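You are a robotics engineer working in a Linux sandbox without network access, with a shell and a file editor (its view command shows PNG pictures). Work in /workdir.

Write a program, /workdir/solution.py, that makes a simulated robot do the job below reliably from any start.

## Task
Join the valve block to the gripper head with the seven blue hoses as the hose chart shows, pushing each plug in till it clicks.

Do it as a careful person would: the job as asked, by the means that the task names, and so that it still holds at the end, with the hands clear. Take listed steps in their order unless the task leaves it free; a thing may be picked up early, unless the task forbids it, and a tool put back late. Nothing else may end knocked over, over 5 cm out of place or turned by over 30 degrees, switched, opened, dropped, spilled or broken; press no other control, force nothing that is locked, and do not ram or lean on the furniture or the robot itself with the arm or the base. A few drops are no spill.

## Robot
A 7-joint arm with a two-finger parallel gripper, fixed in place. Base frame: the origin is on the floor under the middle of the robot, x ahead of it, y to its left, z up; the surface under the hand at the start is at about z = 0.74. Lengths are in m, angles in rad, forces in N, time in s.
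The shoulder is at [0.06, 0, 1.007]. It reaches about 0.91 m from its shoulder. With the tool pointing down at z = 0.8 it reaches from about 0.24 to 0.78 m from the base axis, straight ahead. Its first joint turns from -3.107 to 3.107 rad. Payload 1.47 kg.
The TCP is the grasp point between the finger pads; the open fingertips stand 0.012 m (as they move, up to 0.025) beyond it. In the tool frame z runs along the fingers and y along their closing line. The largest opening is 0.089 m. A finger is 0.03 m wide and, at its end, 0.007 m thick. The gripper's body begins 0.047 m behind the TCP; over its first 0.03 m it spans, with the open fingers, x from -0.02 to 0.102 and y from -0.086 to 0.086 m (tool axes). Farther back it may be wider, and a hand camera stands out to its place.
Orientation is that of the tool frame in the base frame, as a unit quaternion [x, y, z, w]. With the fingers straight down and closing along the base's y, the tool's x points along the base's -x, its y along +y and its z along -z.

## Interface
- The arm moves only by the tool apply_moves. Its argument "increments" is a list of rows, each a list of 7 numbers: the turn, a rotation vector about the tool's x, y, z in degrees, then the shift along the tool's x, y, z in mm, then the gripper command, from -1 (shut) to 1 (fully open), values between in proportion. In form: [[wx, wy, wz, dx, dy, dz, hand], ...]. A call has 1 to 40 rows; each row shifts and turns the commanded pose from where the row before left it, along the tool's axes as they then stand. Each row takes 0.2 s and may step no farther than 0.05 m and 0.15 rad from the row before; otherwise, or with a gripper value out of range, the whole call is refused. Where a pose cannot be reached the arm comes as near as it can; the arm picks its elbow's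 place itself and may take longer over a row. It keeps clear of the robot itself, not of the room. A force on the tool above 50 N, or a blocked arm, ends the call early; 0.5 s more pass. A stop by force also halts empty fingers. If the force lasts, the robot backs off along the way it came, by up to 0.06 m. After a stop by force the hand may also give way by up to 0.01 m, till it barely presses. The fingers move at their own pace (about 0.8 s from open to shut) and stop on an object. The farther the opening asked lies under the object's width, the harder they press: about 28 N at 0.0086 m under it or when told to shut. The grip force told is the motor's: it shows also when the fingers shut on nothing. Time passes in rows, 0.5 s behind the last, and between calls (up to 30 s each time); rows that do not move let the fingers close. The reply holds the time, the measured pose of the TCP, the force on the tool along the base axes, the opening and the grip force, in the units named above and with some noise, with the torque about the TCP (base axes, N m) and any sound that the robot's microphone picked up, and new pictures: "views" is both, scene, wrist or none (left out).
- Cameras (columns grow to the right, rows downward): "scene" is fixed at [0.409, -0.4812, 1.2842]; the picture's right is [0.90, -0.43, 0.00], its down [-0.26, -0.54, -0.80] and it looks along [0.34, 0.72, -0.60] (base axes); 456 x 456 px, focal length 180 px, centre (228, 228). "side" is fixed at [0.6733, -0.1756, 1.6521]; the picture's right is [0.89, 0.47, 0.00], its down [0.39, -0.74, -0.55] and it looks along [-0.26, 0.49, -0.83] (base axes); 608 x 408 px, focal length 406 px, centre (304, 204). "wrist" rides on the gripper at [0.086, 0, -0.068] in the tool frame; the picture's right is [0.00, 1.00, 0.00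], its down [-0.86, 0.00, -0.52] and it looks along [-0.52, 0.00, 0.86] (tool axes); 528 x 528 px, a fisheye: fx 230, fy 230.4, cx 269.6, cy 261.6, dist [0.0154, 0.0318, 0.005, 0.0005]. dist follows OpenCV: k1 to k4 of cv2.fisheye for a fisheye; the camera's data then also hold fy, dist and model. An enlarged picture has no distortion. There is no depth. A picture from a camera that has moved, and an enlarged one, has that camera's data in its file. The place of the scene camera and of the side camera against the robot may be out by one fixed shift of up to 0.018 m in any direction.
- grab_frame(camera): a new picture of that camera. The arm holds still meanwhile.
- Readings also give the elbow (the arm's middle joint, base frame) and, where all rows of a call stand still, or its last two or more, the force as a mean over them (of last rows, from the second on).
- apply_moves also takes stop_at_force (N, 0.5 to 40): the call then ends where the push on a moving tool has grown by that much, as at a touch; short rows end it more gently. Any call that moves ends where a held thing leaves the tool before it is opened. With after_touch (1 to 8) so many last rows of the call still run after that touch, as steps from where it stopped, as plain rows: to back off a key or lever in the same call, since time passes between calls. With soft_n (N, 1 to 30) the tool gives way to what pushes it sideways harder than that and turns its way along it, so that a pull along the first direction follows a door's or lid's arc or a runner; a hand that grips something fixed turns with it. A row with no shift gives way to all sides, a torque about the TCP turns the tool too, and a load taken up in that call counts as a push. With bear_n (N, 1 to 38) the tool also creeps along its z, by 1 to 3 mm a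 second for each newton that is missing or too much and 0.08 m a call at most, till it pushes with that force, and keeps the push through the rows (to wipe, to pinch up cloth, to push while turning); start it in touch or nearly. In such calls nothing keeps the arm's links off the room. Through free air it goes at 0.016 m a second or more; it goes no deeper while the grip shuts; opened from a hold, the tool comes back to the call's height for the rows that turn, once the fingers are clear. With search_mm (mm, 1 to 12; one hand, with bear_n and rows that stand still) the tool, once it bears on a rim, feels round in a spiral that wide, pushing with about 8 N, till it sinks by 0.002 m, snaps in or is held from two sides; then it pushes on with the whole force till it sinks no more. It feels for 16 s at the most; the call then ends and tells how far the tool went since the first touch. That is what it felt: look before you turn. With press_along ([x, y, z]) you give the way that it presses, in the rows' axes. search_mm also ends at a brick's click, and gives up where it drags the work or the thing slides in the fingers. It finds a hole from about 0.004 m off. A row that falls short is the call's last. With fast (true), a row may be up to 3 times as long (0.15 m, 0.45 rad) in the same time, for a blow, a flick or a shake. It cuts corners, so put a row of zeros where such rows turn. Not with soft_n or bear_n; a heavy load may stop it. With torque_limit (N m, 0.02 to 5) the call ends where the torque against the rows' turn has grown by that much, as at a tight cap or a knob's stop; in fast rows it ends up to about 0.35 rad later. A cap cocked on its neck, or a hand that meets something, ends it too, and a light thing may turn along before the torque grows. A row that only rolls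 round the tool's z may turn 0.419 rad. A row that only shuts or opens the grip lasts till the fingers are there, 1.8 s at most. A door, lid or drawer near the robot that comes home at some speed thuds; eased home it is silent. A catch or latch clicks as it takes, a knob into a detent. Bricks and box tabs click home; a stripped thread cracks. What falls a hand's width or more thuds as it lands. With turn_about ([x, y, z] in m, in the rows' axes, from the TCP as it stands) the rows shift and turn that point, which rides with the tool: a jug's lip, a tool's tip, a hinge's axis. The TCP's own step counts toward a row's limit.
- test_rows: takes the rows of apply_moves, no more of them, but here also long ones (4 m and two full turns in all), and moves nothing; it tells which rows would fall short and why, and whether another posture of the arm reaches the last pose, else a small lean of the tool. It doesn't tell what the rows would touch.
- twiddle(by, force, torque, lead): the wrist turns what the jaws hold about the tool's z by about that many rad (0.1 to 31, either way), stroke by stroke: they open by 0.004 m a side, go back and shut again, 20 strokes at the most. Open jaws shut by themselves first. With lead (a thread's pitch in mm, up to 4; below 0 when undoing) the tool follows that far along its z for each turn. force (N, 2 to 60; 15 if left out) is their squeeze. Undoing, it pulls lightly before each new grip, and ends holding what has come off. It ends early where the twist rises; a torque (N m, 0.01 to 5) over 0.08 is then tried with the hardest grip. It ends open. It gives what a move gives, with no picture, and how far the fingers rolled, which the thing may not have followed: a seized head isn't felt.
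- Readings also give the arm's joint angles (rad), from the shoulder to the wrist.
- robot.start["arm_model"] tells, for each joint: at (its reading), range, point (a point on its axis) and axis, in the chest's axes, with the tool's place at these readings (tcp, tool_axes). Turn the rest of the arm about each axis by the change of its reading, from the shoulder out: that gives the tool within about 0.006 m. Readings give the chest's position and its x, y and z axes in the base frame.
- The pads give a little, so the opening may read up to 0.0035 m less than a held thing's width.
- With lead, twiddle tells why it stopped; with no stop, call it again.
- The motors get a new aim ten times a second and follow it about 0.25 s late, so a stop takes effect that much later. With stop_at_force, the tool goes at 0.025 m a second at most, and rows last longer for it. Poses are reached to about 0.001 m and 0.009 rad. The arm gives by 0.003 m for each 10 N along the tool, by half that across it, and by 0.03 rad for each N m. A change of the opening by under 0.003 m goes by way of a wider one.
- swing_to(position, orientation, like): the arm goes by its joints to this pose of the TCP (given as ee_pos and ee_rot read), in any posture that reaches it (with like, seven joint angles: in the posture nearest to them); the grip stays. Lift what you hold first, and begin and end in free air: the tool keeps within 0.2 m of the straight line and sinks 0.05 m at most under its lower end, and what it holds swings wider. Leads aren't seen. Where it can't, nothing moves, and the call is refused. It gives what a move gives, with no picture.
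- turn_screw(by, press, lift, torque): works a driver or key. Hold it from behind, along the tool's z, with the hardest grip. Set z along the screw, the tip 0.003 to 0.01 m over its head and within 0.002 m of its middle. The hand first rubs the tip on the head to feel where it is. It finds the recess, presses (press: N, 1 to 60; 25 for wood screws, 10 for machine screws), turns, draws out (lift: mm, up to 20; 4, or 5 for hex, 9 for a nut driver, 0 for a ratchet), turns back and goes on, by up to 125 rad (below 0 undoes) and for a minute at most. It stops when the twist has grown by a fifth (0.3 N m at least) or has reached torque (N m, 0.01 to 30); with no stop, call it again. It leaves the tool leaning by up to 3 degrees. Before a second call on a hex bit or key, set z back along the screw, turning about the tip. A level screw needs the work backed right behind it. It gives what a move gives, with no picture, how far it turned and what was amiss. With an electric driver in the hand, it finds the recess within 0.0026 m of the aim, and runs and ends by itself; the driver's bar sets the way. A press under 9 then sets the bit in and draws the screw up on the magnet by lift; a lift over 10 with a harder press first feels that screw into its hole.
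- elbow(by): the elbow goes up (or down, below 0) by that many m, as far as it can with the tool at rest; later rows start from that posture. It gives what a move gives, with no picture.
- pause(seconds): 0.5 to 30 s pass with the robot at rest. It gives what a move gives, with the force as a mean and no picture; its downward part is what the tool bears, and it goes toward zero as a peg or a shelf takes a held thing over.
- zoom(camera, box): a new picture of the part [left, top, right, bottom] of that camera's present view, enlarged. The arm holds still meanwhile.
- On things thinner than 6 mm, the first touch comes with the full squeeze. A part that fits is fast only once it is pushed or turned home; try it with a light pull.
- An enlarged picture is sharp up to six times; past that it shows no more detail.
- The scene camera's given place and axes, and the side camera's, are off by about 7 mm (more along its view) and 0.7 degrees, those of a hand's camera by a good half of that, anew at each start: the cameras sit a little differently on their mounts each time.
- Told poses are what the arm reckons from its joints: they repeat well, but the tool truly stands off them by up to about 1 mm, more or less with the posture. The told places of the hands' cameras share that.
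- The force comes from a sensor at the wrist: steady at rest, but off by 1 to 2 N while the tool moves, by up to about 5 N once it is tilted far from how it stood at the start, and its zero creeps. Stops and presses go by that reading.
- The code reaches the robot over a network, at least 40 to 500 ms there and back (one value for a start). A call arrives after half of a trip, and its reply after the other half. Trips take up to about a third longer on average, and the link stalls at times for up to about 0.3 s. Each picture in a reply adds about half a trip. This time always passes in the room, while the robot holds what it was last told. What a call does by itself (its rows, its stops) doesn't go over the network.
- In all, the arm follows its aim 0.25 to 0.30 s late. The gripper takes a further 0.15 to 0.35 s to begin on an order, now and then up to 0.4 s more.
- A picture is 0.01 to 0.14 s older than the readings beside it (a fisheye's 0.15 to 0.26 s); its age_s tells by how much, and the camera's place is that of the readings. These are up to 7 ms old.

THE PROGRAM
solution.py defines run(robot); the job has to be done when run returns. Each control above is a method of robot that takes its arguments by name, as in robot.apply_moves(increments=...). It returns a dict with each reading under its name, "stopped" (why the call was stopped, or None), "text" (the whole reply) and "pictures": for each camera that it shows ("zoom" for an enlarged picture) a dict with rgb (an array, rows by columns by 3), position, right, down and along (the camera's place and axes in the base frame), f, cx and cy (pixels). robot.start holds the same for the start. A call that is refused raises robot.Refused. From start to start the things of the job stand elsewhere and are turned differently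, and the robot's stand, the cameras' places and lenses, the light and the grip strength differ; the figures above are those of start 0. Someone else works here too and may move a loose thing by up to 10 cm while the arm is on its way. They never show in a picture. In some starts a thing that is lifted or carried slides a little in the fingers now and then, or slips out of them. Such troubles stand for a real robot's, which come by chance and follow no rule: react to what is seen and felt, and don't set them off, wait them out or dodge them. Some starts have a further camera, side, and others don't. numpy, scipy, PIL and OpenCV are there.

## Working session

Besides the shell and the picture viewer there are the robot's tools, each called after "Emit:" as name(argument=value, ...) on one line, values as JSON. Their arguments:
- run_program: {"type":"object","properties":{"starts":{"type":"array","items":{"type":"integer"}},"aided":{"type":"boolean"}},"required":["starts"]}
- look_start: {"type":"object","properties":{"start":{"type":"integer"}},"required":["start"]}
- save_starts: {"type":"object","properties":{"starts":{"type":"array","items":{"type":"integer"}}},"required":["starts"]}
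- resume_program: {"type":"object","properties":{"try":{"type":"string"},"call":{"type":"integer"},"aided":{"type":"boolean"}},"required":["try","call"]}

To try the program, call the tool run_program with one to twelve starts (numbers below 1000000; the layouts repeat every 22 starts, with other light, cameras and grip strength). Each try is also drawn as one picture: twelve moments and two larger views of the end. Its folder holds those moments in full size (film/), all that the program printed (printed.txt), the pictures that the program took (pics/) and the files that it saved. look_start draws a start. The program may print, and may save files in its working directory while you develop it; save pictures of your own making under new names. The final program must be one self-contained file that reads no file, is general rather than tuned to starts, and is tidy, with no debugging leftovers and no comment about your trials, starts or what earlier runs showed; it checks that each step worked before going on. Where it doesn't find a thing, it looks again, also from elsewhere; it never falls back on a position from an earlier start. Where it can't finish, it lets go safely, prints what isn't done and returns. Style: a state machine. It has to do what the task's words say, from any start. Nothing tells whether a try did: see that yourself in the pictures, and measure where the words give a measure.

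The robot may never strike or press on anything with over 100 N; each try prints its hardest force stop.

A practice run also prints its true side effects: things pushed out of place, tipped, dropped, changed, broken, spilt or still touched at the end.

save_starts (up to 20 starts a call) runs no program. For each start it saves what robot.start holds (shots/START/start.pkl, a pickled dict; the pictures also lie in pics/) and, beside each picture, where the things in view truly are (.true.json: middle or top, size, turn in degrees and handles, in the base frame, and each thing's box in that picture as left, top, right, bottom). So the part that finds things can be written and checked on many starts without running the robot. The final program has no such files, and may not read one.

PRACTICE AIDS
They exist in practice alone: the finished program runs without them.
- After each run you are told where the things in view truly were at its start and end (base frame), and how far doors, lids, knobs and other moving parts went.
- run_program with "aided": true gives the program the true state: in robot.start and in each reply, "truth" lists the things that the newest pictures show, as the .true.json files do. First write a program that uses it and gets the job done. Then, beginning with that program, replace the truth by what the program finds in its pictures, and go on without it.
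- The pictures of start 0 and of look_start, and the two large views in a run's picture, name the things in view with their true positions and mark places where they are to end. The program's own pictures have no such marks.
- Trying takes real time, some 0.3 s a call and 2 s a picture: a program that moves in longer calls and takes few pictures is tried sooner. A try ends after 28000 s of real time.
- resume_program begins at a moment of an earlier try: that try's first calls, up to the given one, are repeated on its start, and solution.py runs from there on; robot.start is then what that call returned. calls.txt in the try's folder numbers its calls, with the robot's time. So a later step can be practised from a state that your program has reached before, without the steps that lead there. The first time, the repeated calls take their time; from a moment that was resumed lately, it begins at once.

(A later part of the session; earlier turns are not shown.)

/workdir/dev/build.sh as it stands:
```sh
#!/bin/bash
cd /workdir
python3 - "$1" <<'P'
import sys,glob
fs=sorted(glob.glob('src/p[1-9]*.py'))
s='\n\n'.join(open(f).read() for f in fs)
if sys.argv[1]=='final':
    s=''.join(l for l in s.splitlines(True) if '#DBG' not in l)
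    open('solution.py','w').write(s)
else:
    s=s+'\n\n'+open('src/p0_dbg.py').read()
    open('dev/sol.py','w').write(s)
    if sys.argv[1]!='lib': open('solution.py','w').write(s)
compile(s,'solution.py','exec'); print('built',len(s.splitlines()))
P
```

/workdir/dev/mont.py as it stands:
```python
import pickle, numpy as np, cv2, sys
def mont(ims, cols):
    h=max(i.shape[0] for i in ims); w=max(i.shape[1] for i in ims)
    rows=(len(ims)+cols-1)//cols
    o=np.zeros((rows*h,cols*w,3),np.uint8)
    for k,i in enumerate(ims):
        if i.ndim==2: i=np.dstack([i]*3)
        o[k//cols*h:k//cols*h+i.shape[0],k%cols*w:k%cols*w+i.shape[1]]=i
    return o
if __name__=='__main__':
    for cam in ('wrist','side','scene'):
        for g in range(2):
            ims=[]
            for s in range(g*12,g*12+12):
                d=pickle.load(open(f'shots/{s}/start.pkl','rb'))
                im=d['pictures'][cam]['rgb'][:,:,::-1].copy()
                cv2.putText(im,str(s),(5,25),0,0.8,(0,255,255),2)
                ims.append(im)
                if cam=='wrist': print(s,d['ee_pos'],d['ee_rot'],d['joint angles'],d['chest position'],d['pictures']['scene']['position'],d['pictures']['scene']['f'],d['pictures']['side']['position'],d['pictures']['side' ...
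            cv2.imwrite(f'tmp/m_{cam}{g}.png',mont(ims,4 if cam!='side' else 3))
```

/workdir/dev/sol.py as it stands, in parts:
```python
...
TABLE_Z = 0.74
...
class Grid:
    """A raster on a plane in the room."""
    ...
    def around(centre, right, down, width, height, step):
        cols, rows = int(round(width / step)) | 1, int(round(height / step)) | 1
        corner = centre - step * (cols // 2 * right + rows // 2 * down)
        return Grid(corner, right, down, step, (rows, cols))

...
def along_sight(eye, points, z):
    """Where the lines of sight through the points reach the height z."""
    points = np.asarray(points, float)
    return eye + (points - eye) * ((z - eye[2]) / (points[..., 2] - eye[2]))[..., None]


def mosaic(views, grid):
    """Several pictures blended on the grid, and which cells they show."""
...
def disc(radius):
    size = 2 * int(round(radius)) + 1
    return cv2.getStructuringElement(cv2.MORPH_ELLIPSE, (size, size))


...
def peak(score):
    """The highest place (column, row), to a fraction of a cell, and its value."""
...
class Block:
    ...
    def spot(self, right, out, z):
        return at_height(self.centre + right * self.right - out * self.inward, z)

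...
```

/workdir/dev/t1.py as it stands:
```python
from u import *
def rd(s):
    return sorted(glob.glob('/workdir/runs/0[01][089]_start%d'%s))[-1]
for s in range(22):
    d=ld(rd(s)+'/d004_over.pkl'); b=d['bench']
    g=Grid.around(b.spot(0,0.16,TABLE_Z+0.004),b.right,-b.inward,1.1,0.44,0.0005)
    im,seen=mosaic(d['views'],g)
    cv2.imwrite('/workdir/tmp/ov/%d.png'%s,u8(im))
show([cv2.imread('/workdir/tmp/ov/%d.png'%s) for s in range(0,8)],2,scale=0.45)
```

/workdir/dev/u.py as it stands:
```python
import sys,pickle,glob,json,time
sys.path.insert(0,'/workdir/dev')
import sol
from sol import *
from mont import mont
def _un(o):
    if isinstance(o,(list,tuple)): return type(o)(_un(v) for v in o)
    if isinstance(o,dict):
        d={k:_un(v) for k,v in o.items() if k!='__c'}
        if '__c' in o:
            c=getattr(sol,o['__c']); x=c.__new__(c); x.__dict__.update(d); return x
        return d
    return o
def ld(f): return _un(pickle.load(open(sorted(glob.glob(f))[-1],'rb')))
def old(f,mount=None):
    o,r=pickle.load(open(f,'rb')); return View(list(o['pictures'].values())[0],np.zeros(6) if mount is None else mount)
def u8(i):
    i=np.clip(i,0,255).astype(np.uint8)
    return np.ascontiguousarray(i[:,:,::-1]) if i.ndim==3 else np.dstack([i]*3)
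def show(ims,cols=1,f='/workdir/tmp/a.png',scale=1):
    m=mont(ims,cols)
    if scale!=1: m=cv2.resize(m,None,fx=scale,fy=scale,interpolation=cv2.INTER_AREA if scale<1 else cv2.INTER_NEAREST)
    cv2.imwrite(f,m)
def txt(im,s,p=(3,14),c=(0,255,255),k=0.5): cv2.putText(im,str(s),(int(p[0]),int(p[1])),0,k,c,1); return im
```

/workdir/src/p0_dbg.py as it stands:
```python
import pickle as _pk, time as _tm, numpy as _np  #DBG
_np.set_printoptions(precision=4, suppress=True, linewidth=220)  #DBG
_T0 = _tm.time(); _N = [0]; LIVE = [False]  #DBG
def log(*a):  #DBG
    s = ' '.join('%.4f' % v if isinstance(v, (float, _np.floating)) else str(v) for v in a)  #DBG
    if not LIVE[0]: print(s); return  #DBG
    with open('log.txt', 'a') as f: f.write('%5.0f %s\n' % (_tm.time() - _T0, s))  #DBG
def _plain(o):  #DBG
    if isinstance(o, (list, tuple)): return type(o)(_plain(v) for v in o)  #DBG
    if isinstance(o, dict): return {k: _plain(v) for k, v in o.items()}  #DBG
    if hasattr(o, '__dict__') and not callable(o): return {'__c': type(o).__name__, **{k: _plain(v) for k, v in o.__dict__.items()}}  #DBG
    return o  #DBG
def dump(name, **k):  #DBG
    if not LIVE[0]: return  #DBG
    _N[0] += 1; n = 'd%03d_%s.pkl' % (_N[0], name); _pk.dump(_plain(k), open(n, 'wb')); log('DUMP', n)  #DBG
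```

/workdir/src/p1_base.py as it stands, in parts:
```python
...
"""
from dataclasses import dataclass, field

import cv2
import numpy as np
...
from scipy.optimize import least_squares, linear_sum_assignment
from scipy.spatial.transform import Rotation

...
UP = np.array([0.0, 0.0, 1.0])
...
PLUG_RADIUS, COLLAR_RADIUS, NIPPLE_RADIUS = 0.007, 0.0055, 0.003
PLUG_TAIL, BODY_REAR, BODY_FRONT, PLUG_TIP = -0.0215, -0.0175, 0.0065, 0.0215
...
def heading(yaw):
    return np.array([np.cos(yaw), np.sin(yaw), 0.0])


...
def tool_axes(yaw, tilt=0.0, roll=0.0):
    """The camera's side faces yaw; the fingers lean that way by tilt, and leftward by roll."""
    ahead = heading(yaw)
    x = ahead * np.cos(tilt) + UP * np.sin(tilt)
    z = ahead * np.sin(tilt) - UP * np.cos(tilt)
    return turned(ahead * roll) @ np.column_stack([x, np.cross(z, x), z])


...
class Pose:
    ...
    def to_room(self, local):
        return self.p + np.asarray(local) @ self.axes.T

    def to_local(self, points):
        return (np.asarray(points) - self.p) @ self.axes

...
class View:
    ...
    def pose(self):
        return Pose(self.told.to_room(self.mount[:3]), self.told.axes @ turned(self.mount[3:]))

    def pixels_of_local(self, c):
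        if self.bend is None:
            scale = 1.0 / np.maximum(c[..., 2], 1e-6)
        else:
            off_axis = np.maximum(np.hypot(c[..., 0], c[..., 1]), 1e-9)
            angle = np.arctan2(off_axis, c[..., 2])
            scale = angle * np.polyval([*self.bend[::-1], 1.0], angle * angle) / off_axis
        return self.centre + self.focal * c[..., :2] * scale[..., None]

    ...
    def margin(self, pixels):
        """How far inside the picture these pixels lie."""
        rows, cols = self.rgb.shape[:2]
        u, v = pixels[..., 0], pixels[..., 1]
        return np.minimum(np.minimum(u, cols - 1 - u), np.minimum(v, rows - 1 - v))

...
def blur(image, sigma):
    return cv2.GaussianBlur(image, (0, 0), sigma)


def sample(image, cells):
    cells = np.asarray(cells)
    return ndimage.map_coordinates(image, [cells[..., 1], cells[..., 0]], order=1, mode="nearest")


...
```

View /workdir/tmp/a.png

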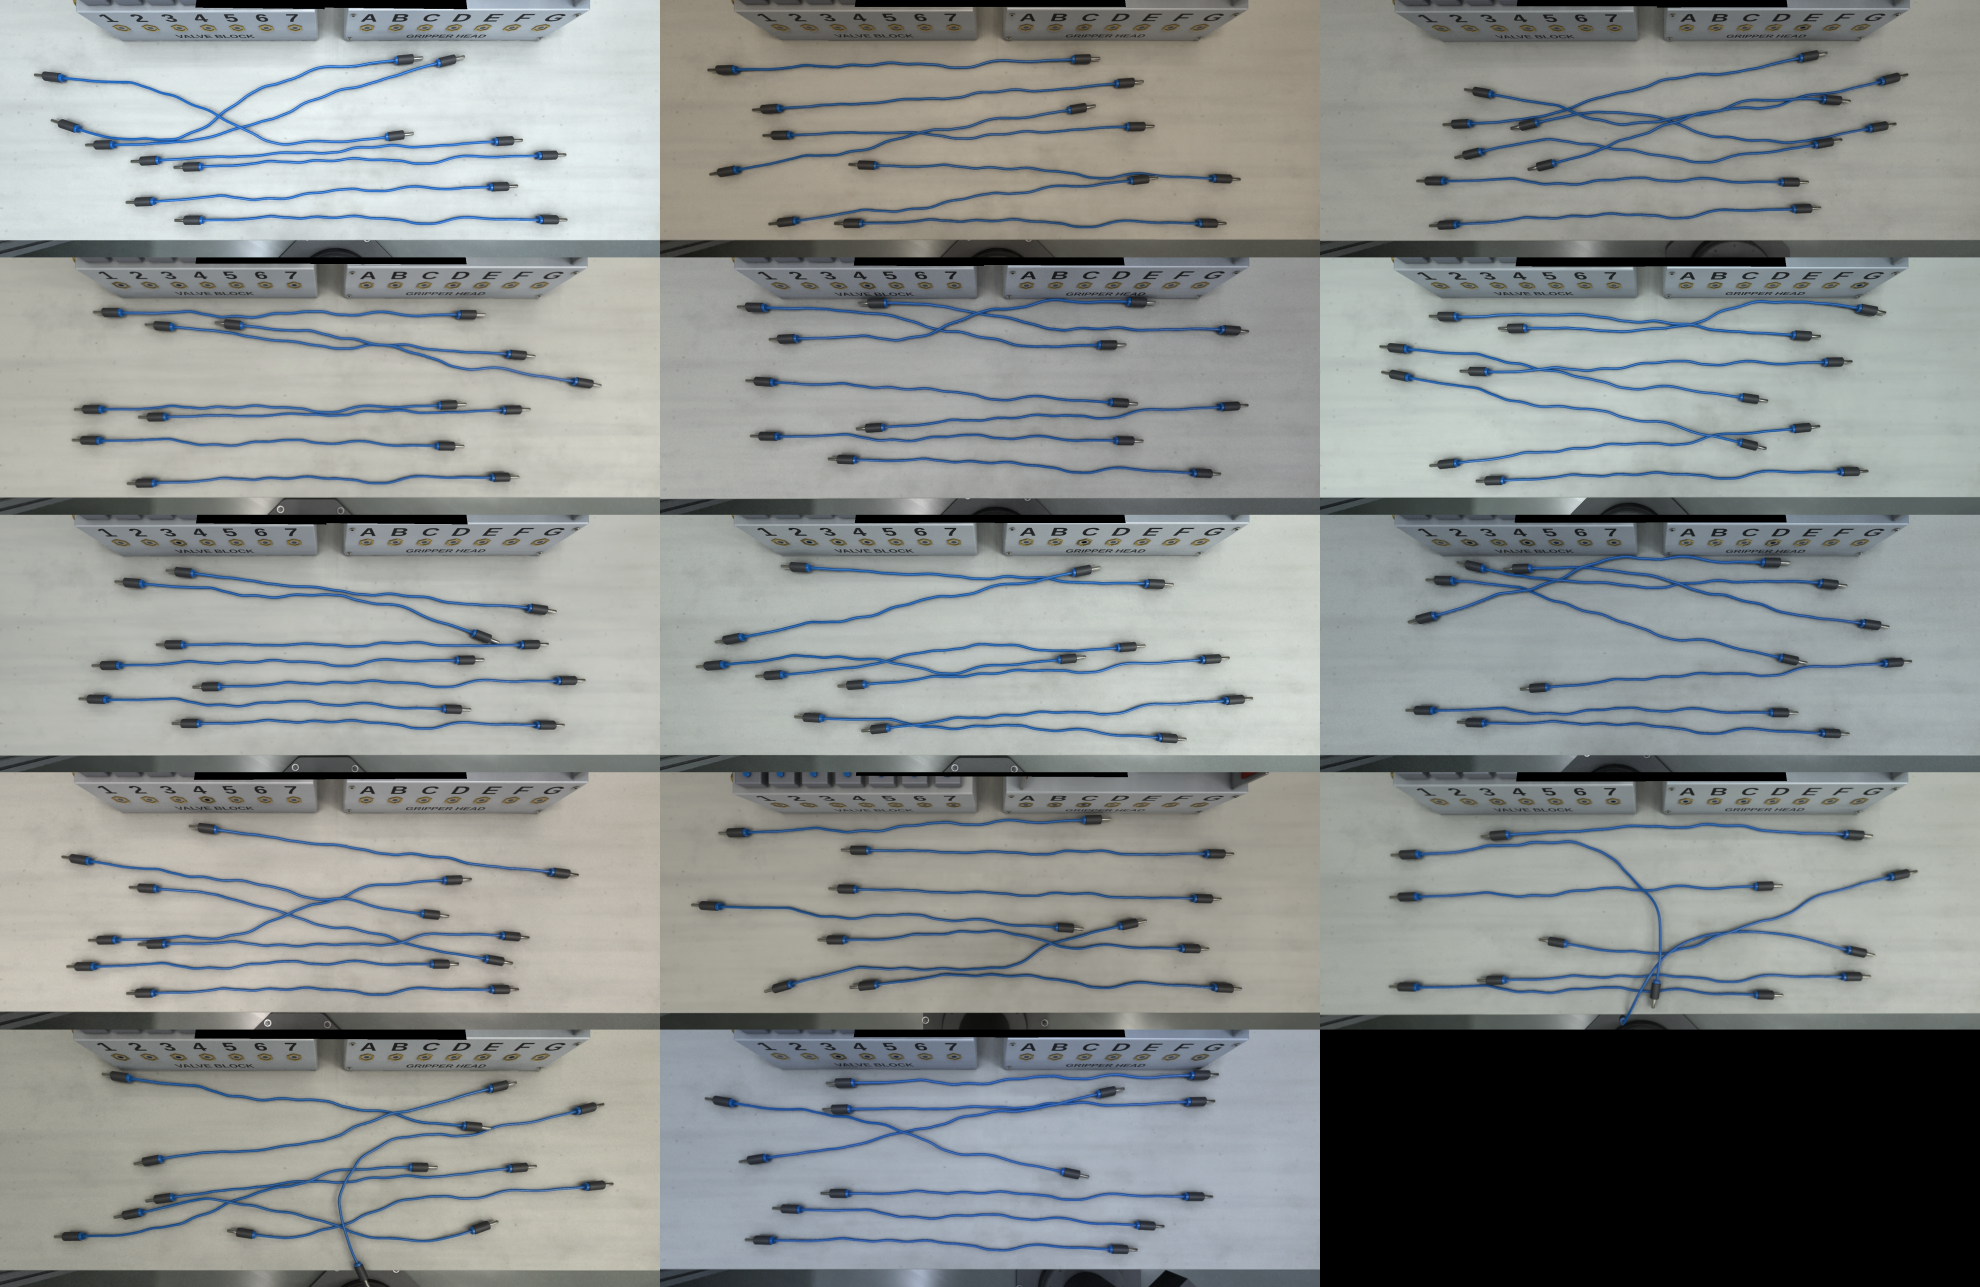

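```bash
cd /workdir && ls runs/006_start18 runs/007_start18 | tr '\n' ' '; cat runs/006_start18/printed.txt | cut -c1-220 | head -30; cd dev; python3 -c "
from u import *
ims=[u8(old('/workdir/runs/006_start18/%s.pkl'%n).rgb) for n in ('z0','z2','z3','z6')]
print([i.shape for i in ims])
d=ld('/workdir/runs/009_start0/d005*')
ims+=[u8(f[2].rgb) for f in d['fs']]
show(ims,3)"
```

```text
runs/006_start18: calls.txt film film.png pics printed.txt s1.pkl s6.pkl s7.pkl s8.pkl solution.py w0.pkl w3.pkl w4.pkl w6.pkl z0.pkl z1.pkl z2.pkl z3.pkl z4.pkl z5.pkl z6.pkl z8.pkl  runs/007_start18: calls.txt film film.png pics printed.txt s0.pkl s1.pkl s2.pkl s4.pkl solution.py w.pkl z0.pkl z1.pkl z2.pkl z3.pkl z4.pkl swing 4.7 [-0.091, 0.087, 0.833, 2.053, 0.253, 0.796, -0.948] [-0.9  0.  -0.2]
grip 0.028 6.6 0.0276 0.0
go 4 t 8.2 real 0.7 err [ 0.3 -0.5  0. ] [ 0.09 -0.12 -0.28] None [0.0, 0.2, 0.5] 0.0276 [0.077, 0.426, 0.672, 2.21, -0.002, 0.353, -0.84]
go 1 t 9.7 real 0.5 err [-0.1  0.5  0.3] [-0.15  0.04  0.18] None [-0.1, 0.0, 0.0] 0.0276 [0.131, 0.511, 0.607, 2.203, -0.054, 0.279, -0.829]
go 1 t 10.7 real 0.4 err [ 0.3 -1.1 -0.4] [ 0.01 -0.04 -0.29] None [0.3, 0.2, -0.1] 0.0276 [0.143, 0.524, 0.592, 2.206, -0.061, 0.262, -0.819]
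grip 0 12.6 0.0137 19.7
['t: 12.6', 'ee_pos: [0.4338, 0.3857, 0.7691]', 'contact_force: [0.0, 0.3, -0.2]', 'mean force: [0.09, 0.52, -0.38]', 'moment: [-0.03, 0.0, -0.01]', 'width: 0.0137', 'gripper_force: 19.7']
TRUE {'name': 'hose plug', 'centre': [0.435, 0.402, 0.747], 'size': [0.014, 0.014, 0.043], 'yaw': -3.0, 'tilt': 90, 'foot_top_z': [0.739, 0.755]}
go 2 t 14.4 real 1.3 err [-1.1  0.  -0.3] [0.12 0.44 0.14] None [0.0, -0.3, 0.0] 0.0137 [0.035, 0.354, 0.724, 2.197, 0.033, 0.435, -0.852]
TRUE {'name': 'hose plug', 'centre': [0.435, 0.403, 0.818], 'size': [0.014, 0.014, 0.043], 'yaw': -3.0, 'tilt': 90, 'foot_top_z': [0.809, 0.826]}
go 16 t 19.2 real 8.2 err [ 1.3  0.3 -0.9] [-0.36  0.08  0.05] None [0.2, 1.0, -0.3] 0.0141 [-0.478, -0.244, 0.719, 2.878, 0.635, 0.136, -0.367]
go 2 t 21.0 real 1.7 err [ 0.5 -0.2 -0.5] [ 0.06 -0.04 -0.34] None [1.0, 0.8, 0.0] 0.0141 [-0.955, -0.037, 1.035, 2.749, 0.014, 0.063, 0.077]
go 2 t 22.6 real 2.4 err [-0.4  1.  -0.6] [-0.15 -0.15  0.21] None [0.3, 1.4, -0.3] 0.0141 [-0.878, 0.213, 0.836, 2.51, -0.759, 0.185, 0.644]
TRUE {'name': 'hose plug', 'centre': [0.54, 0.027, 0.79], 'size': [0.014, 0.014, 0.043], 'yaw': -89.0, 'tilt': 90, 'foot_top_z': [0.782, 0.799]}
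['t: 29.1', 'ee_pos: [0.5535, 0.0253, 0.8109]', 'contact_force: [-0.4, 0.1, -1.0]', 'mean force: [-5.12, 0.15, -0.18]', 'moment: [-0.13, 0.07, -0.06]', 'width: 0.0137', 'gripper_force: 19.2', 'the tool went since the fir
TRUE {'name': 'hose plug', 'centre': [0.567, 0.025, 0.788], 'size': [0.014, 0.014, 0.043], 'yaw': -90.0, 'tilt': 89, 'foot_top_z': [0.78, 0.797]}
[(528, 528, 3), (528, 528, 3), (528, 528, 3), (528, 528, 3)]
```

View /workdir/tmp/a.png

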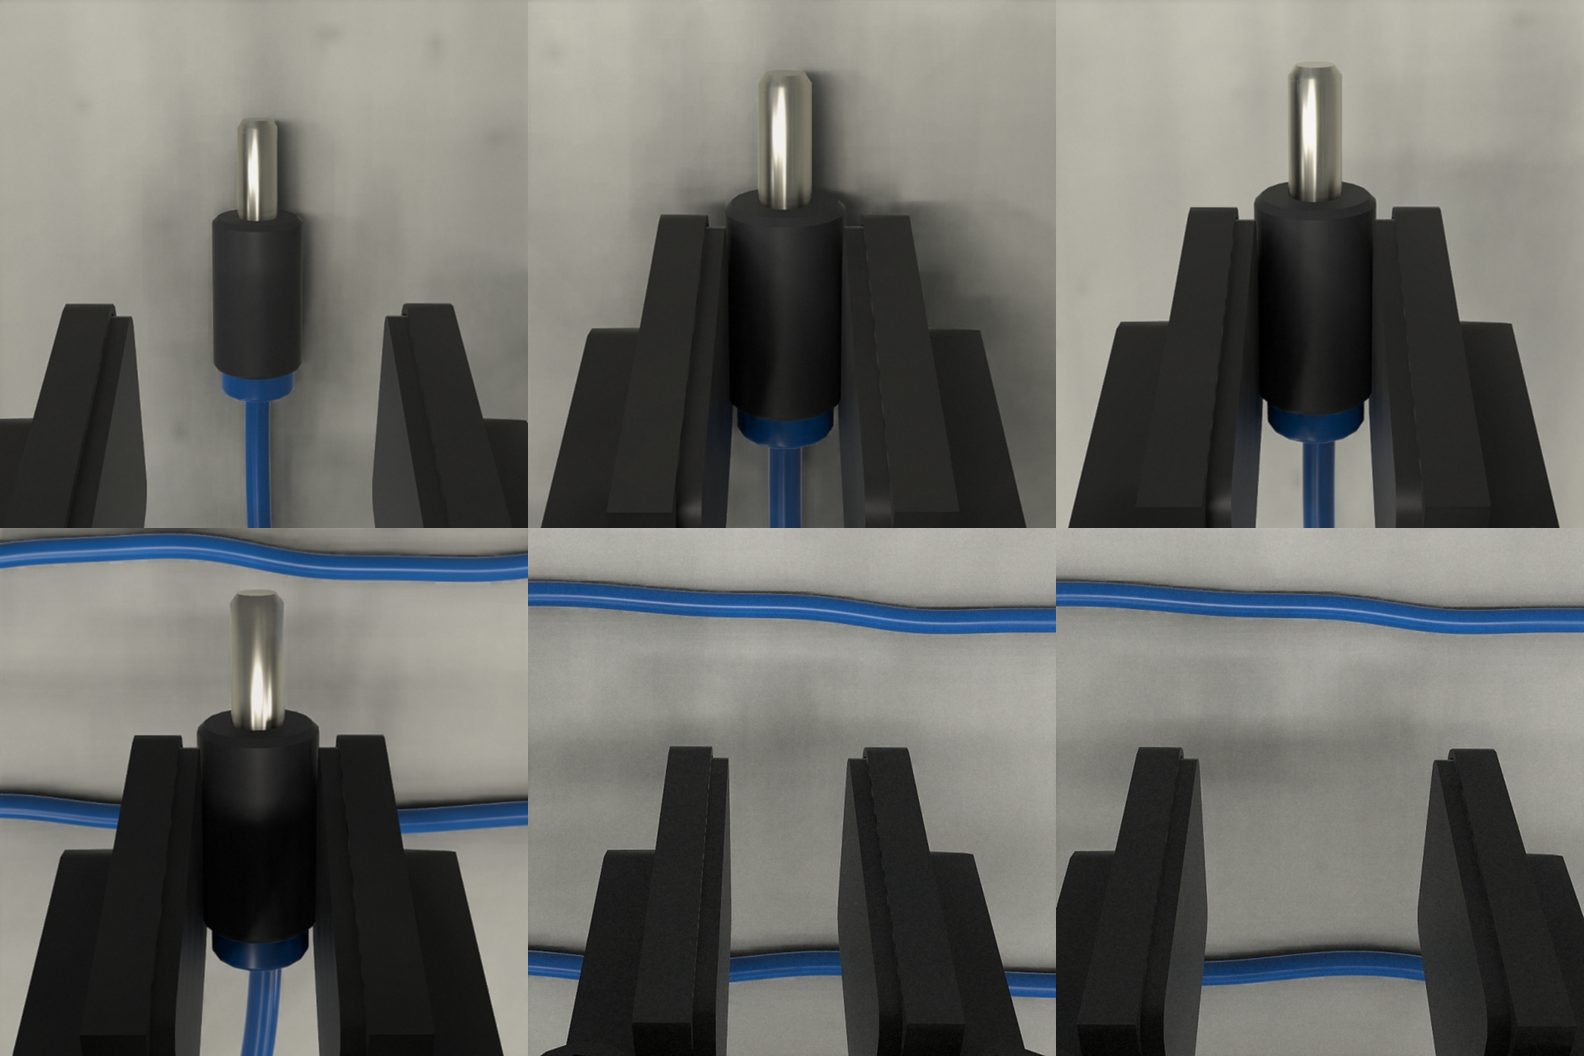

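```bash
cd /workdir/dev && cat > t2.py <<'E'
from u import *
def crop(s,x,y):
    im=cv2.imread('/workdir/tmp/ov/%d.png'%s)[y-50:y+50,x-220:x+220]
    return im
ims=[crop(5,1220,165),crop(4,1000,585),crop(6,1230,240),crop(4,640,610),crop(3,1370,155),crop(21,1190,265),crop(10,1420,335),crop(11,1190,510)]
show(ims,2,scale=2)
E
python3 t2.py
```

```text
(no output)
```

View /workdir/tmp/a.png

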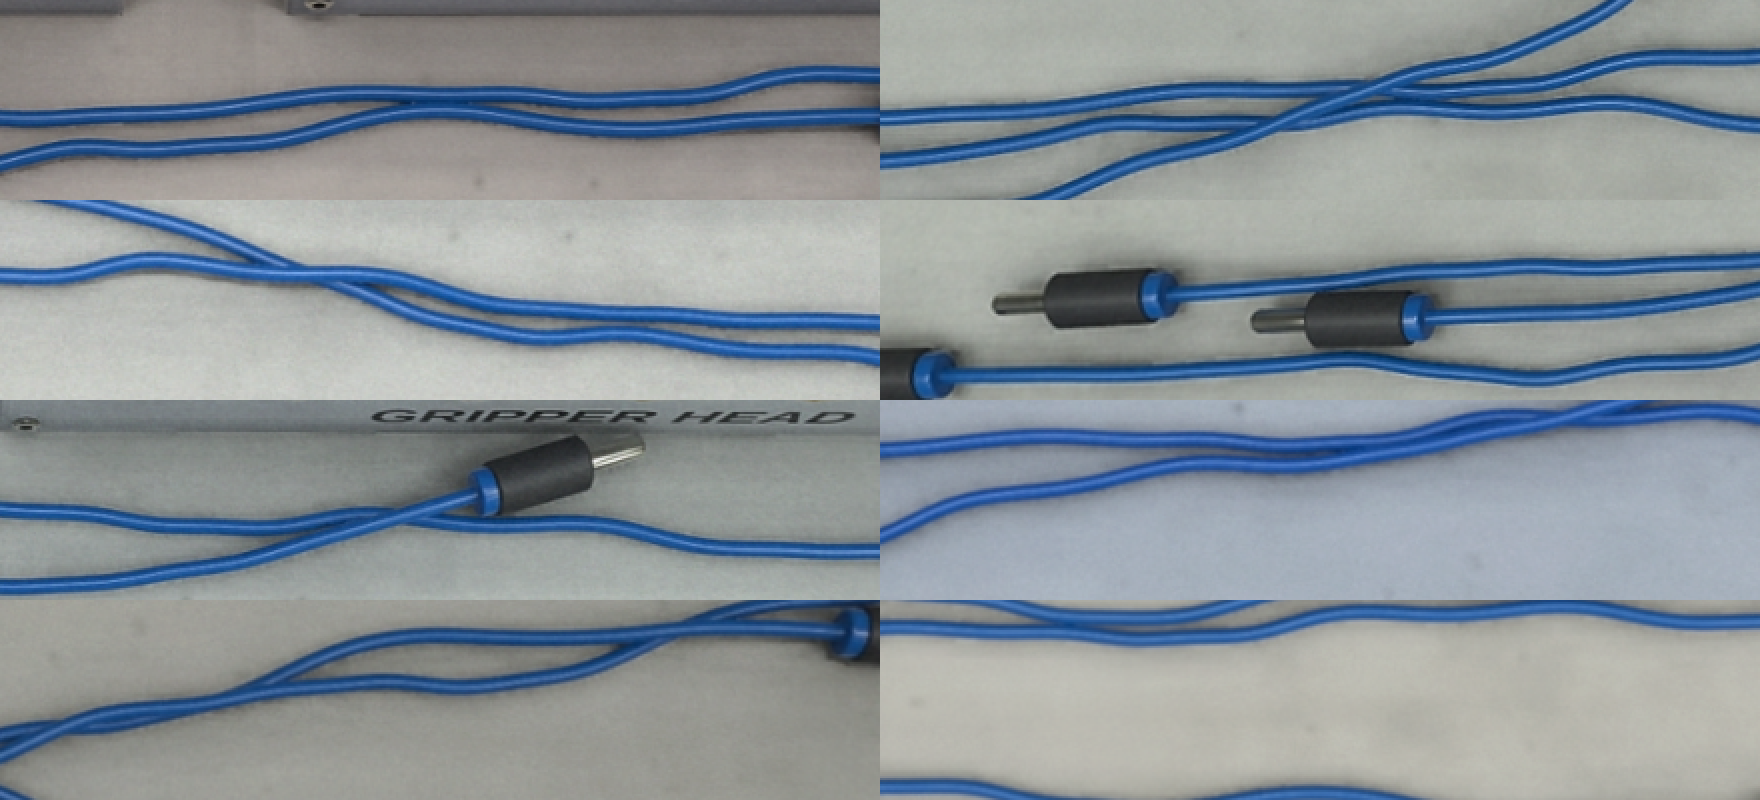

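```bash
cd /workdir
cat >> dev/u.py <<'E'
def rd(s): return sorted(glob.glob('/workdir/runs/008_start%d'%s)+glob.glob('/workdir/runs/009_start%d'%s)+glob.glob('/workdir/runs/010_start%d'%s))[-1]
def drawfit(view,plug,k=1):
    im=u8(view.rgb)
    if k!=1: im=cv2.resize(im,None,fx=k,fy=k,interpolation=cv2.INTER_CUBIC)
    for part,local,normals in plug_outline(view,plug):
        for p in view.pixels(plug.frame.to_room(local)):
            p=(p+0.5)*k-0.5
            cv2.circle(im,(int(round(p[0])),int(round(p[1]))),1,{'body':(0,0,255),'collar':(0,255,255),'nipple':(0,255,0)}[part],-1)
    return im
E
cat > src/p3_plugs.py <<'E'
# --------------------------------------------------------------------------- the plugs

# Each part's outline: (place along the axis, radius).
PLUG_PARTS = {
    "collar": [(-0.0215, 0.0045), (-0.0205, 0.0055), (BODY_REAR, 0.0055)],
    "body": [(BODY_REAR, 0.006), (BODY_REAR + 0.001, PLUG_RADIUS),
             (BODY_FRONT - 0.001, PLUG_RADIUS), (BODY_FRONT, 0.006)],
    "nipple": [(BODY_FRONT, 0.003), (PLUG_TIP - 0.001, 0.003), (PLUG_TIP, 0.0022)],
}


@dataclass(eq=False)
class Plug:
    centre: np.ndarray
    yaw: float
    pitch: float = 0.0

    @property
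    def frame(self):
        return Pose(self.centre, tool_axes(self.yaw, self.pitch))

    @property
    def axis(self):
        return heading(self.yaw) * np.cos(self.pitch) + UP * np.sin(self.pitch)

    def at(self, along):
        return self.centre + np.multiply.outer(along, self.axis)

    def box(self, margin):
        half = np.array([PLUG_TIP, PLUG_RADIUS, PLUG_RADIUS]) + margin
        return self.frame.to_room((2 * np.array(list(np.ndindex(2, 2, 2))) - 1) * half)


def plug_outline(view, plug):
    """For each part: the points of its outline that show (plug frame), and their normals."""
    frame, camera = plug.frame, view.pose
    eye = frame.to_local(camera.p)[0]
    turns = np.linspace(0, 2 * np.pi, 40, endpoint=False)
    nearest_first = sorted(PLUG_PARTS, key=lambda part: abs(
        np.clip(eye, PLUG_PARTS[part][0][0], PLUG_PARTS[part][-1][0]) - eye))
    in_front, outline = [], []
    for part in nearest_first:
        rings = np.concatenate([np.c_[np.full(len(turns), x), r * np.cos(turns), r * np.sin(turns)]
                                for x, r in PLUG_PARTS[part]])
        hull = ConvexHull(view.pixels(frame.to_room(rings)))
        points, normals = [], []
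        for (a, b), side in zip(rings[hull.simplices], hull.equations):
            count = int(np.linalg.norm(b - a) / 0.0012) + 1
            points += [a + (b - a) * (k + 0.5) / count for k in range(count)]
            normals += [side[:2]] * count
        points, normals = np.array(points), np.array(normals)
        pixels = view.pixels(frame.to_room(points))
        gap = 0.0006 * view.focal[0] / np.linalg.norm(camera.p - plug.centre)
        shows = view.margin(pixels) > 2
        for sides in in_front:
            shows &= (pixels @ sides[:, :2].T + sides[:, 2]).max(axis=1) > gap
        in_front.append(hull.equations)
        outline.append((part, points[shows], normals[shows]))
    return outline


def plug_edges(view, plug, reach):
    """Looks up to reach (m) across the outline for each part's edge.  Gives the outline's
    points and normals, the pixels of the edges, and their weights."""
    scale = view.focal[0] / view.pose.to_local(plug.centre)[2]
    steps = np.arange(-reach - 0.0006, reach + 0.00061, 0.0001)
    rows = []
    for part, points, normals in plug_outline(view, plug):
        pixels = view.pixels(plug.frame.to_room(points))
        cuts = pixels[:, None] + normals[:, None] * steps[:, None] * scale
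        colour = np.dstack([sample(view.smooth[..., k], cuts) for k in range(3)])
        level = colour[..., 0] - colour[..., 2] if part == "collar" else colour[..., 2]
        rise = 6 * ndimage.gaussian_filter1d(level, 2, order=1, mode="nearest")
        strength = rise / (ndimage.maximum_filter1d(colour[..., 2], 21) + 25)
        if part == "nipple":
            strength = 0.7 * abs(strength)
        best = np.argmax((strength * np.exp(-0.5 * (steps / reach) ** 2))[:, 6:-6], axis=1) + 6
        each = np.arange(len(points))
        rows.append((points, normals / scale, cuts[each, best],
                     np.clip((strength[each, best] - 0.03) / 0.15, 0, 1)))
    return [np.concatenate(column) for column in zip(*rows)]


def fit_plug(views, guess, doubt, reaches=(0.004, 0.0025, 0.0015, 0.0008, 0.0005)):
    """The plug whose outline suits the views, and the share of its outline that was found.
    doubt: how far the guess may be off along, across, in height (m), in yaw and in pitch."""
    def plug_at(x):
        return Plug(guess.frame.to_room(x[:3]), guess.yaw + x[3], guess.pitch + x[4])

    def misses(x):
        frame = plug_at(x).frame
        return np.concatenate([((view.pixels(frame.to_room(points)) - found) * normals).sum(axis=1)
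                               for view, (points, normals, found, _) in zip(views, edges)])

    x = np.zeros(5)
    for reach in reaches:
        edges = [plug_edges(view, plug_at(x), reach) for view in views]
        weights = np.concatenate([edge[3] for edge in edges])
        start, miss = x, misses(x)
        slopes = np.column_stack([(misses(x + 1e-5 * e) - miss) / 1e-5 for e in np.eye(5)])
        for _ in range(8):
            left = miss + slopes @ (x - start)
            trust = weights / (1 + (left / (0.3 * reach)) ** 2) / 0.0005 ** 2
            x = np.linalg.solve(slopes.T * trust @ slopes + np.diag(np.asarray(doubt) ** -2.0),
                                slopes.T * trust @ (slopes @ start - miss))
    return plug_at(x), float(np.mean((abs(misses(x)) < 0.0004) & (weights > 0.3)))
E
python3 - <<'E'
import re
s=open('/workdir/src/p1_base.py').read()
s=s.replace("from dataclasses import dataclass, field\n","from dataclasses import dataclass, field\nfrom functools import cached_property, lru_cache\n")
s=s.replace("from scipy.spatial.transform","from scipy.spatial import ConvexHull, cKDTree\nfrom scipy.spatial.transform")
s=s.replace("    def pixels_of_local(self, c):","""    @cached_property
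    def smooth(self):
        return blur(self.rgb.astype(np.float32), 0.7)

    def pixels_of_local(self, c):""")
open('/workdir/src/p1_base.py','w').write(s)
s=open('/workdir/src/p0_dbg.py').read()
s=s.replace("for k, v in o.__dict__.items()}}","for k, v in o.__dict__.items() if k not in ('smooth', 'robot')}}")
open('/workdir/src/p0_dbg.py','w').write(s)
E
dev/build.sh lib; cd dev; cat > t3.py <<'E'
from u import *
m=np.array([0.0002,0.002,0.0038,0.0016,0.0022,0.0067])
ims=[]
for n,c,y in (('z0',[0.435,0.402,0.747],87),('z2',[0.435,0.402,0.747],87),('z3',[0.435,0.403,0.818],87)):
    v=old('/workdir/runs/006_start18/%s.pkl'%n,m)
    t=time.time()
    p,q=fit_plug([v],Plug(np.array(c),np.radians(y)),[.004,.004,.004,.1,.1])
    print(n,p.centre,np.degrees([p.yaw,p.pitch]),q,time.time()-t)
    ims.append(drawfit(v,p,2)[:,300:750])
show(ims,3)
E
python3 t3.py
```

```text
built 708
z0 [0.4336 0.4012 0.7472] [86.1855 -3.1716] 0.9534883720930233 0.046393632888793945
z2 [0.4336 0.4014 0.7472] [86.1543 -4.2529] 0.9127906976744186 0.04463601112365723
z3 [0.4337 0.4017 0.8162] [86.657  -4.7994] 0.9244186046511628 0.04923272132873535
```

View /workdir/tmp/a.png

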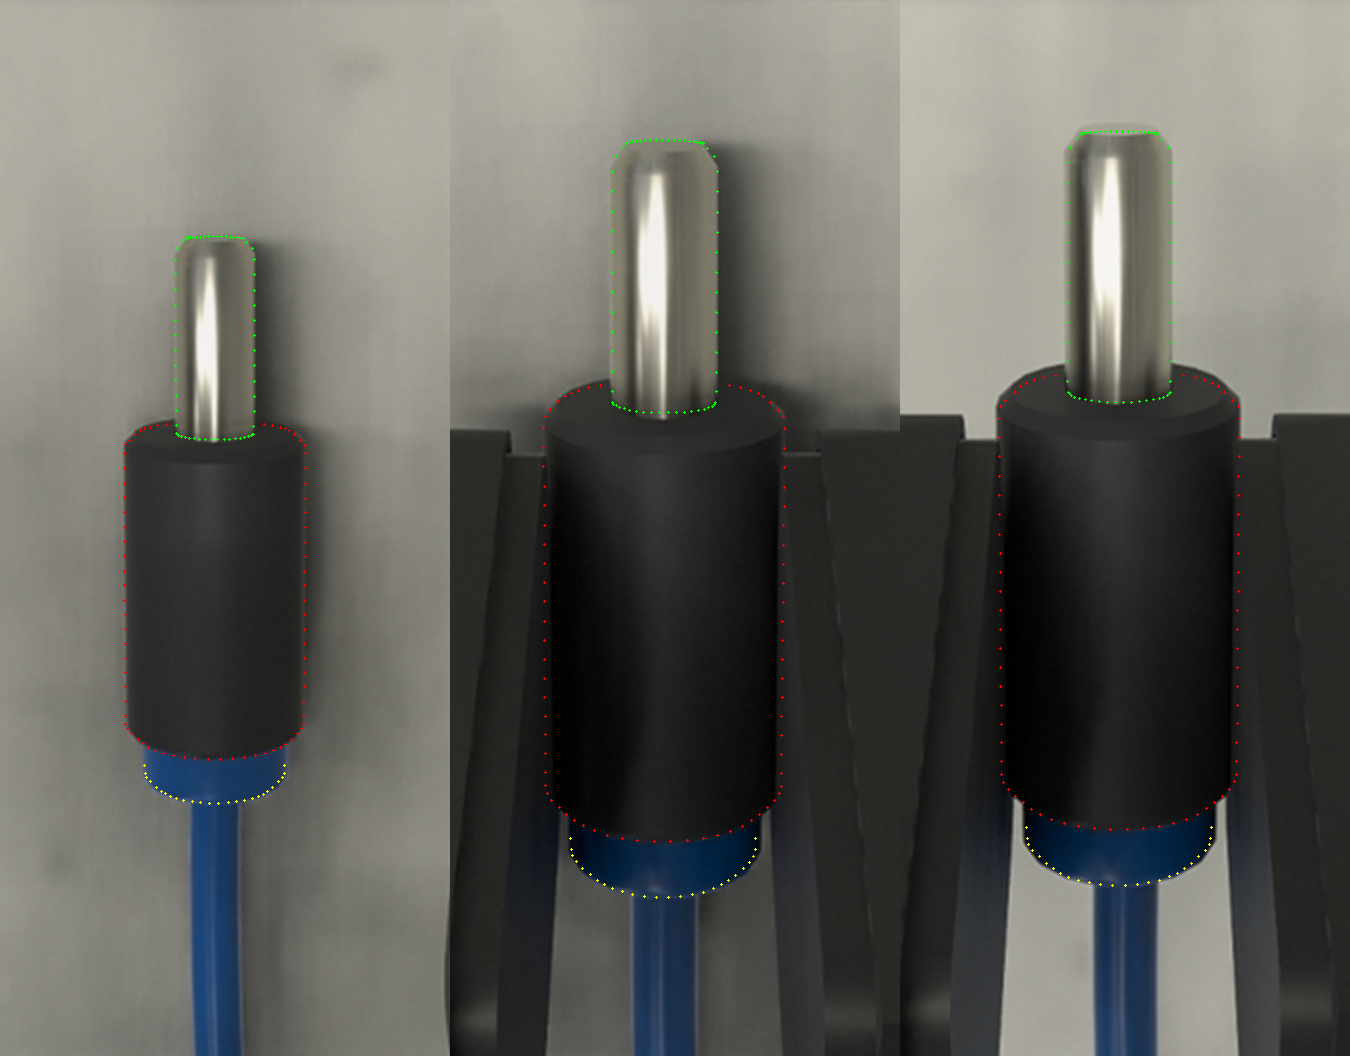

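```bash
cd /workdir && cat > src/p4_table.py <<'E'
# --------------------------------------------------------------------------- the table

def ramp(values, low, high):
    return np.clip((values - low) / (high - low), 0, 1).astype(np.float32)


class TableMap:
    """Pictures taken from one place, laid onto the table."""

    def __init__(self, views, grid):
        self.views, self.grid, self.eye = views, grid, views[0].pose.p
        image, self.seen = mosaic(views, grid)
        colours = image[::4, ::4][self.seen[::4, ::4]]
        light = colours[colours[:, 1] >= np.percentile(colours[:, 1], 50)]
        self.image = blur(image / np.median(light, axis=0), 0.7)
        red, blue = self.image[..., 0], self.image[..., 2]
        self.blue = ramp((blue - red) / (blue + red + 0.15), 0.1, 0.3) * self.seen
        self.dark = ramp(blue, 0.65, 0.45) * (1 - self.blue) * self.seen

    def cells(self, points):
        """Where points of any height show."""
        return self.grid.cells(along_sight(self.eye, points, self.grid.corner[2]))

    def points(self, cells, z):
        return along_sight(self.eye, self.grid.points(cells), z)

    def best_view(self, point):
        return max(self.views, key=lambda view: view.margin(view.pixels(point)))

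    def likeness(self, plugs):
        """How much each of these looks like a plug: a dark body, a blue collar, light around."""
        def share(layer, alongs, asides, height):
            local = [(along, aside, height) for along in alongs for aside in asides]
            return sample(layer, self.cells([p.frame.to_room(local) for p in plugs])).mean(axis=1)

        body = (np.linspace(-0.014, 0.003, 6), (-0.005, 0, 0.005), 0.003)
        return (share(self.dark, *body) + 0.5 * share(self.blue, *body)
                + share(self.blue, (-0.0205, -0.0195), (-0.004, -0.002, 0.002, 0.004), 0.004)
                - 0.5 * share(self.dark, body[0], (-0.009, 0.009), 0.0)
                - 0.5 * share(self.dark, (0.011, 0.013), (-0.006, 0.006), 0.0)) / 2

    def plugs(self):
        """Every plug that lies on or near the table."""
        radius = 0.005 / self.grid.step
        patchy = cv2.filter2D(self.dark, -1, disc(radius) / np.float32(disc(radius).sum()))
        collars = cv2.blur(self.blue, (int(radius),) * 2)
        score = patchy * (cv2.dilate(collars, np.ones((7 * int(radius),) * 2)) > 0.6)
        score -= 0.8 * cv2.blur(self.dark, (14 * int(radius),) * 2)
        score += 0.2 * blur(self.dark, radius)
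        found = []
        for _ in range(45):
            cell, value = peak(score)
            if value < 0.5:
                break
            cv2.circle(score, tuple(int(v) for v in cell), int(2.2 * radius), 0, -1)
            middle = self.points(cell, TABLE_Z + PLUG_RADIUS)
            guesses = [Plug(middle + ahead * heading(yaw), yaw)
                       for yaw in np.radians(np.arange(0, 360, 10))
                       for ahead in np.arange(-0.003, 0.0131, 0.002)]
            guess = guesses[np.argmax(self.likeness(guesses))]
            plug, share = fit_plug([self.best_view(middle)], guess, (0.005, 0.005, 0.0002, 0.3, 0.01))
            found.append((share * float(self.likeness([plug])[0]), plug))
            plug.dbg = (round(value, 2), round(share, 2), round(float(self.likeness([plug])[0]), 2))  #DBG
        self.dbg = found  #DBG
        plugs = []
        for quality, plug in sorted(found, key=lambda entry: -entry[0]):
            if quality > 0.3 and all(np.linalg.norm(plug.at(-0.005) - other.at(-0.005)) > 0.011
                                     for other in plugs):
                plugs.append(plug)
        return plugs
E
dev/build.sh lib; cd dev; cat >> u.py <<'E'
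def tmap(d):
    b=d['bench']; return TableMap(d['views'],Grid.around(b.spot(0,0.16,TABLE_Z+0.003),b.right,-b.inward,1.1,0.44,0.0005))
E
cat > t4.py <<'E'
from u import *
for s in range(22):
    d=ld(rd(s)+'/d004_over.pkl'); t=time.time(); m=tmap(d); t1=time.time(); ps=m.plugs()
    print(s,len(ps),'%.1f %.1f'%(t1-t,time.time()-t1),len(m.dbg),'worst',[p.dbg for p in ps[-2:]],'rej',[p.dbg for q,p in m.dbg if p not in ps][:4])
E
python3 t4.py
```

```text
built 780
0 13 2.5 4.0 39 worst [(1.05, 0.83, 0.9), (0.98, 0.82, 0.89)] rej [(1.1, 0.88, 0.97), (1.1, 0.89, 0.94), (1.1, 0.91, 0.93), (1.08, 0.92, 0.96)]
1 14 3.1 5.9 44 worst [(0.99, 0.8, 0.89), (0.97, 0.7, 0.86)] rej [(1.1, 0.89, 0.98), (1.1, 0.88, 0.95), (1.09, 0.79, 0.91), (1.07, 0.75, 0.95)]
2 14 3.2 5.9 35 worst [(1.1, 0.82, 0.9), (1.08, 0.81, 0.89)] rej [(1.1, 0.84, 0.95), (1.1, 0.91, 0.95), (1.09, 0.87, 0.89), (0.94, 0.8, 0.97)]
3 14 2.4 6.0 45 worst [(1.08, 0.63, 0.91), (0.87, 0.77, 0.72)] rej [(1.1, 0.88, 0.94), (1.09, 0.85, 0.89), (1.07, 0.84, 0.94), (1.05, 0.89, 0.92)]
4 14 3.1 5.7 37 worst [(0.97, 0.88, 0.94), (1.09, 0.82, 0.94)] rej [(1.1, 0.94, 0.94), (1.1, 0.58, 0.97), (1.09, 0.91, 0.93), (1.08, 0.88, 0.94)]
5 13 2.1 5.0 44 worst [(1.06, 0.83, 0.94), (0.88, 0.78, 0.84)] rej [(1.1, 0.89, 0.95), (1.1, 0.94, 0.96), (1.09, 0.91, 0.95), (1.07, 0.87, 0.94)]
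6 14 2.8 6.1 45 worst [(1.1, 0.82, 0.91), (0.96, 0.66, 0.89)] rej [(1.1, 0.9, 0.95), (1.1, 0.87, 0.91), (1.1, 0.84, 0.93), (1.09, 0.92, 0.91)]
7 14 2.1 5.5 45 worst [(1.01, 0.86, 0.76), (1.0, 0.66, 0.72)] rej [(1.1, 0.82, 0.97), (1.1, 0.83, 0.95), (1.1, 0.85, 0.96), (1.09, 0.72, 0.85)]
8 14 4.1 6.4 36 worst [(1.07, 0.89, 0.92), (1.1, 0.89, 0.92)] rej [(1.09, 0.96, 0.94), (1.09, 0.89, 0.94), (1.09, 0.71, 0.96), (1.08, 0.9, 0.96)]
9 14 3.5 5.7 34 worst [(1.1, 0.83, 0.91), (1.06, 0.73, 0.96)] rej [(1.1, 0.85, 0.9), (1.1, 0.95, 0.93), (1.06, 0.91, 0.91), (1.04, 0.29, 0.74)]
10 14 3.1 6.0 36 worst [(0.74, 0.81, 0.93), (1.05, 0.78, 0.95)] rej [(1.1, 0.86, 0.94), (1.1, 0.89, 0.94), (1.09, 0.81, 0.93), (1.09, 0.88, 0.96)]
11 14 3.0 6.5 38 worst [(0.97, 0.77, 0.9), (1.1, 0.82, 0.81)] rej [(1.1, 0.79, 0.93), (1.1, 0.8, 0.96), (1.07, 0.58, 0.92), (1.06, 0.85, 0.91)]
12 13 2.1 4.5 45 worst [(1.1, 0.84, 0.89), (1.01, 0.72, 0.66)] rej [(1.1, 0.91, 0.96), (1.1, 0.86, 0.93), (1.07, 0.9, 0.95), (0.97, 0.27, 0.66)]
13 14 2.0 3.7 36 worst [(1.1, 0.84, 0.93), (1.07, 0.83, 0.85)] rej [(1.1, 0.93, 0.95), (1.1, 0.39, 1.0), (1.09, 0.8, 0.96), (1.08, 0.9, 0.93)]
14 14 2.1 4.0 39 worst [(1.04, 0.8, 0.93), (1.05, 0.82, 0.88)] rej [(1.1, 0.84, 0.94), (1.1, 0.91, 0.98), (1.05, 0.83, 0.93), (1.04, 0.88, 0.91)]
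15 14 2.0 5.6 45 worst [(0.95, 0.81, 0.91), (1.03, 0.83, 0.82)] rej [(1.1, 0.92, 0.98), (1.1, 0.88, 0.95), (1.09, 0.88, 0.94), (1.06, 0.46, 0.87)]
16 14 2.6 6.6 45 worst [(0.88, 0.79, 0.85), (1.0, 0.7, 0.82)] rej [(1.1, 0.9, 0.93), (1.06, 0.83, 0.93), (1.05, 0.51, 0.71), (0.95, 0.55, 0.7)]
17 14 2.9 3.5 34 worst [(1.03, 0.82, 0.93), (1.06, 0.81, 0.92)] rej [(1.1, 0.88, 0.91), (1.09, 0.92, 0.94), (1.08, 0.86, 0.92), (1.05, 0.96, 0.9)]
18 14 2.7 6.6 45 worst [(0.63, 0.78, 0.89), (1.02, 0.74, 0.82)] rej [(1.09, 0.77, 0.89), (1.08, 0.84, 0.96), (1.0, 0.26, 0.62), (0.98, 0.29, 0.41)]
19 14 2.8 7.1 45 worst [(0.97, 0.68, 0.87), (0.77, 0.45, 0.68)] rej [(1.1, 0.76, 0.93), (1.09, 0.83, 0.91), (1.08, 0.22, 0.73), (1.05, 0.78, 0.9)]
20 14 2.2 5.1 44 worst [(0.86, 0.8, 0.83), (0.72, 0.46, 0.66)] rej [(1.09, 0.88, 0.92), (1.05, 0.43, 0.97), (1.03, 0.69, 0.95), (1.03, 0.75, 0.85)]
21 14 2.1 5.1 37 worst [(0.84, 0.84, 0.9), (1.0, 0.77, 0.85)] rej [(1.08, 0.83, 0.93), (1.06, 0.84, 0.9), (1.04, 0.77, 0.96), (1.03, 0.87, 0.9)]
```

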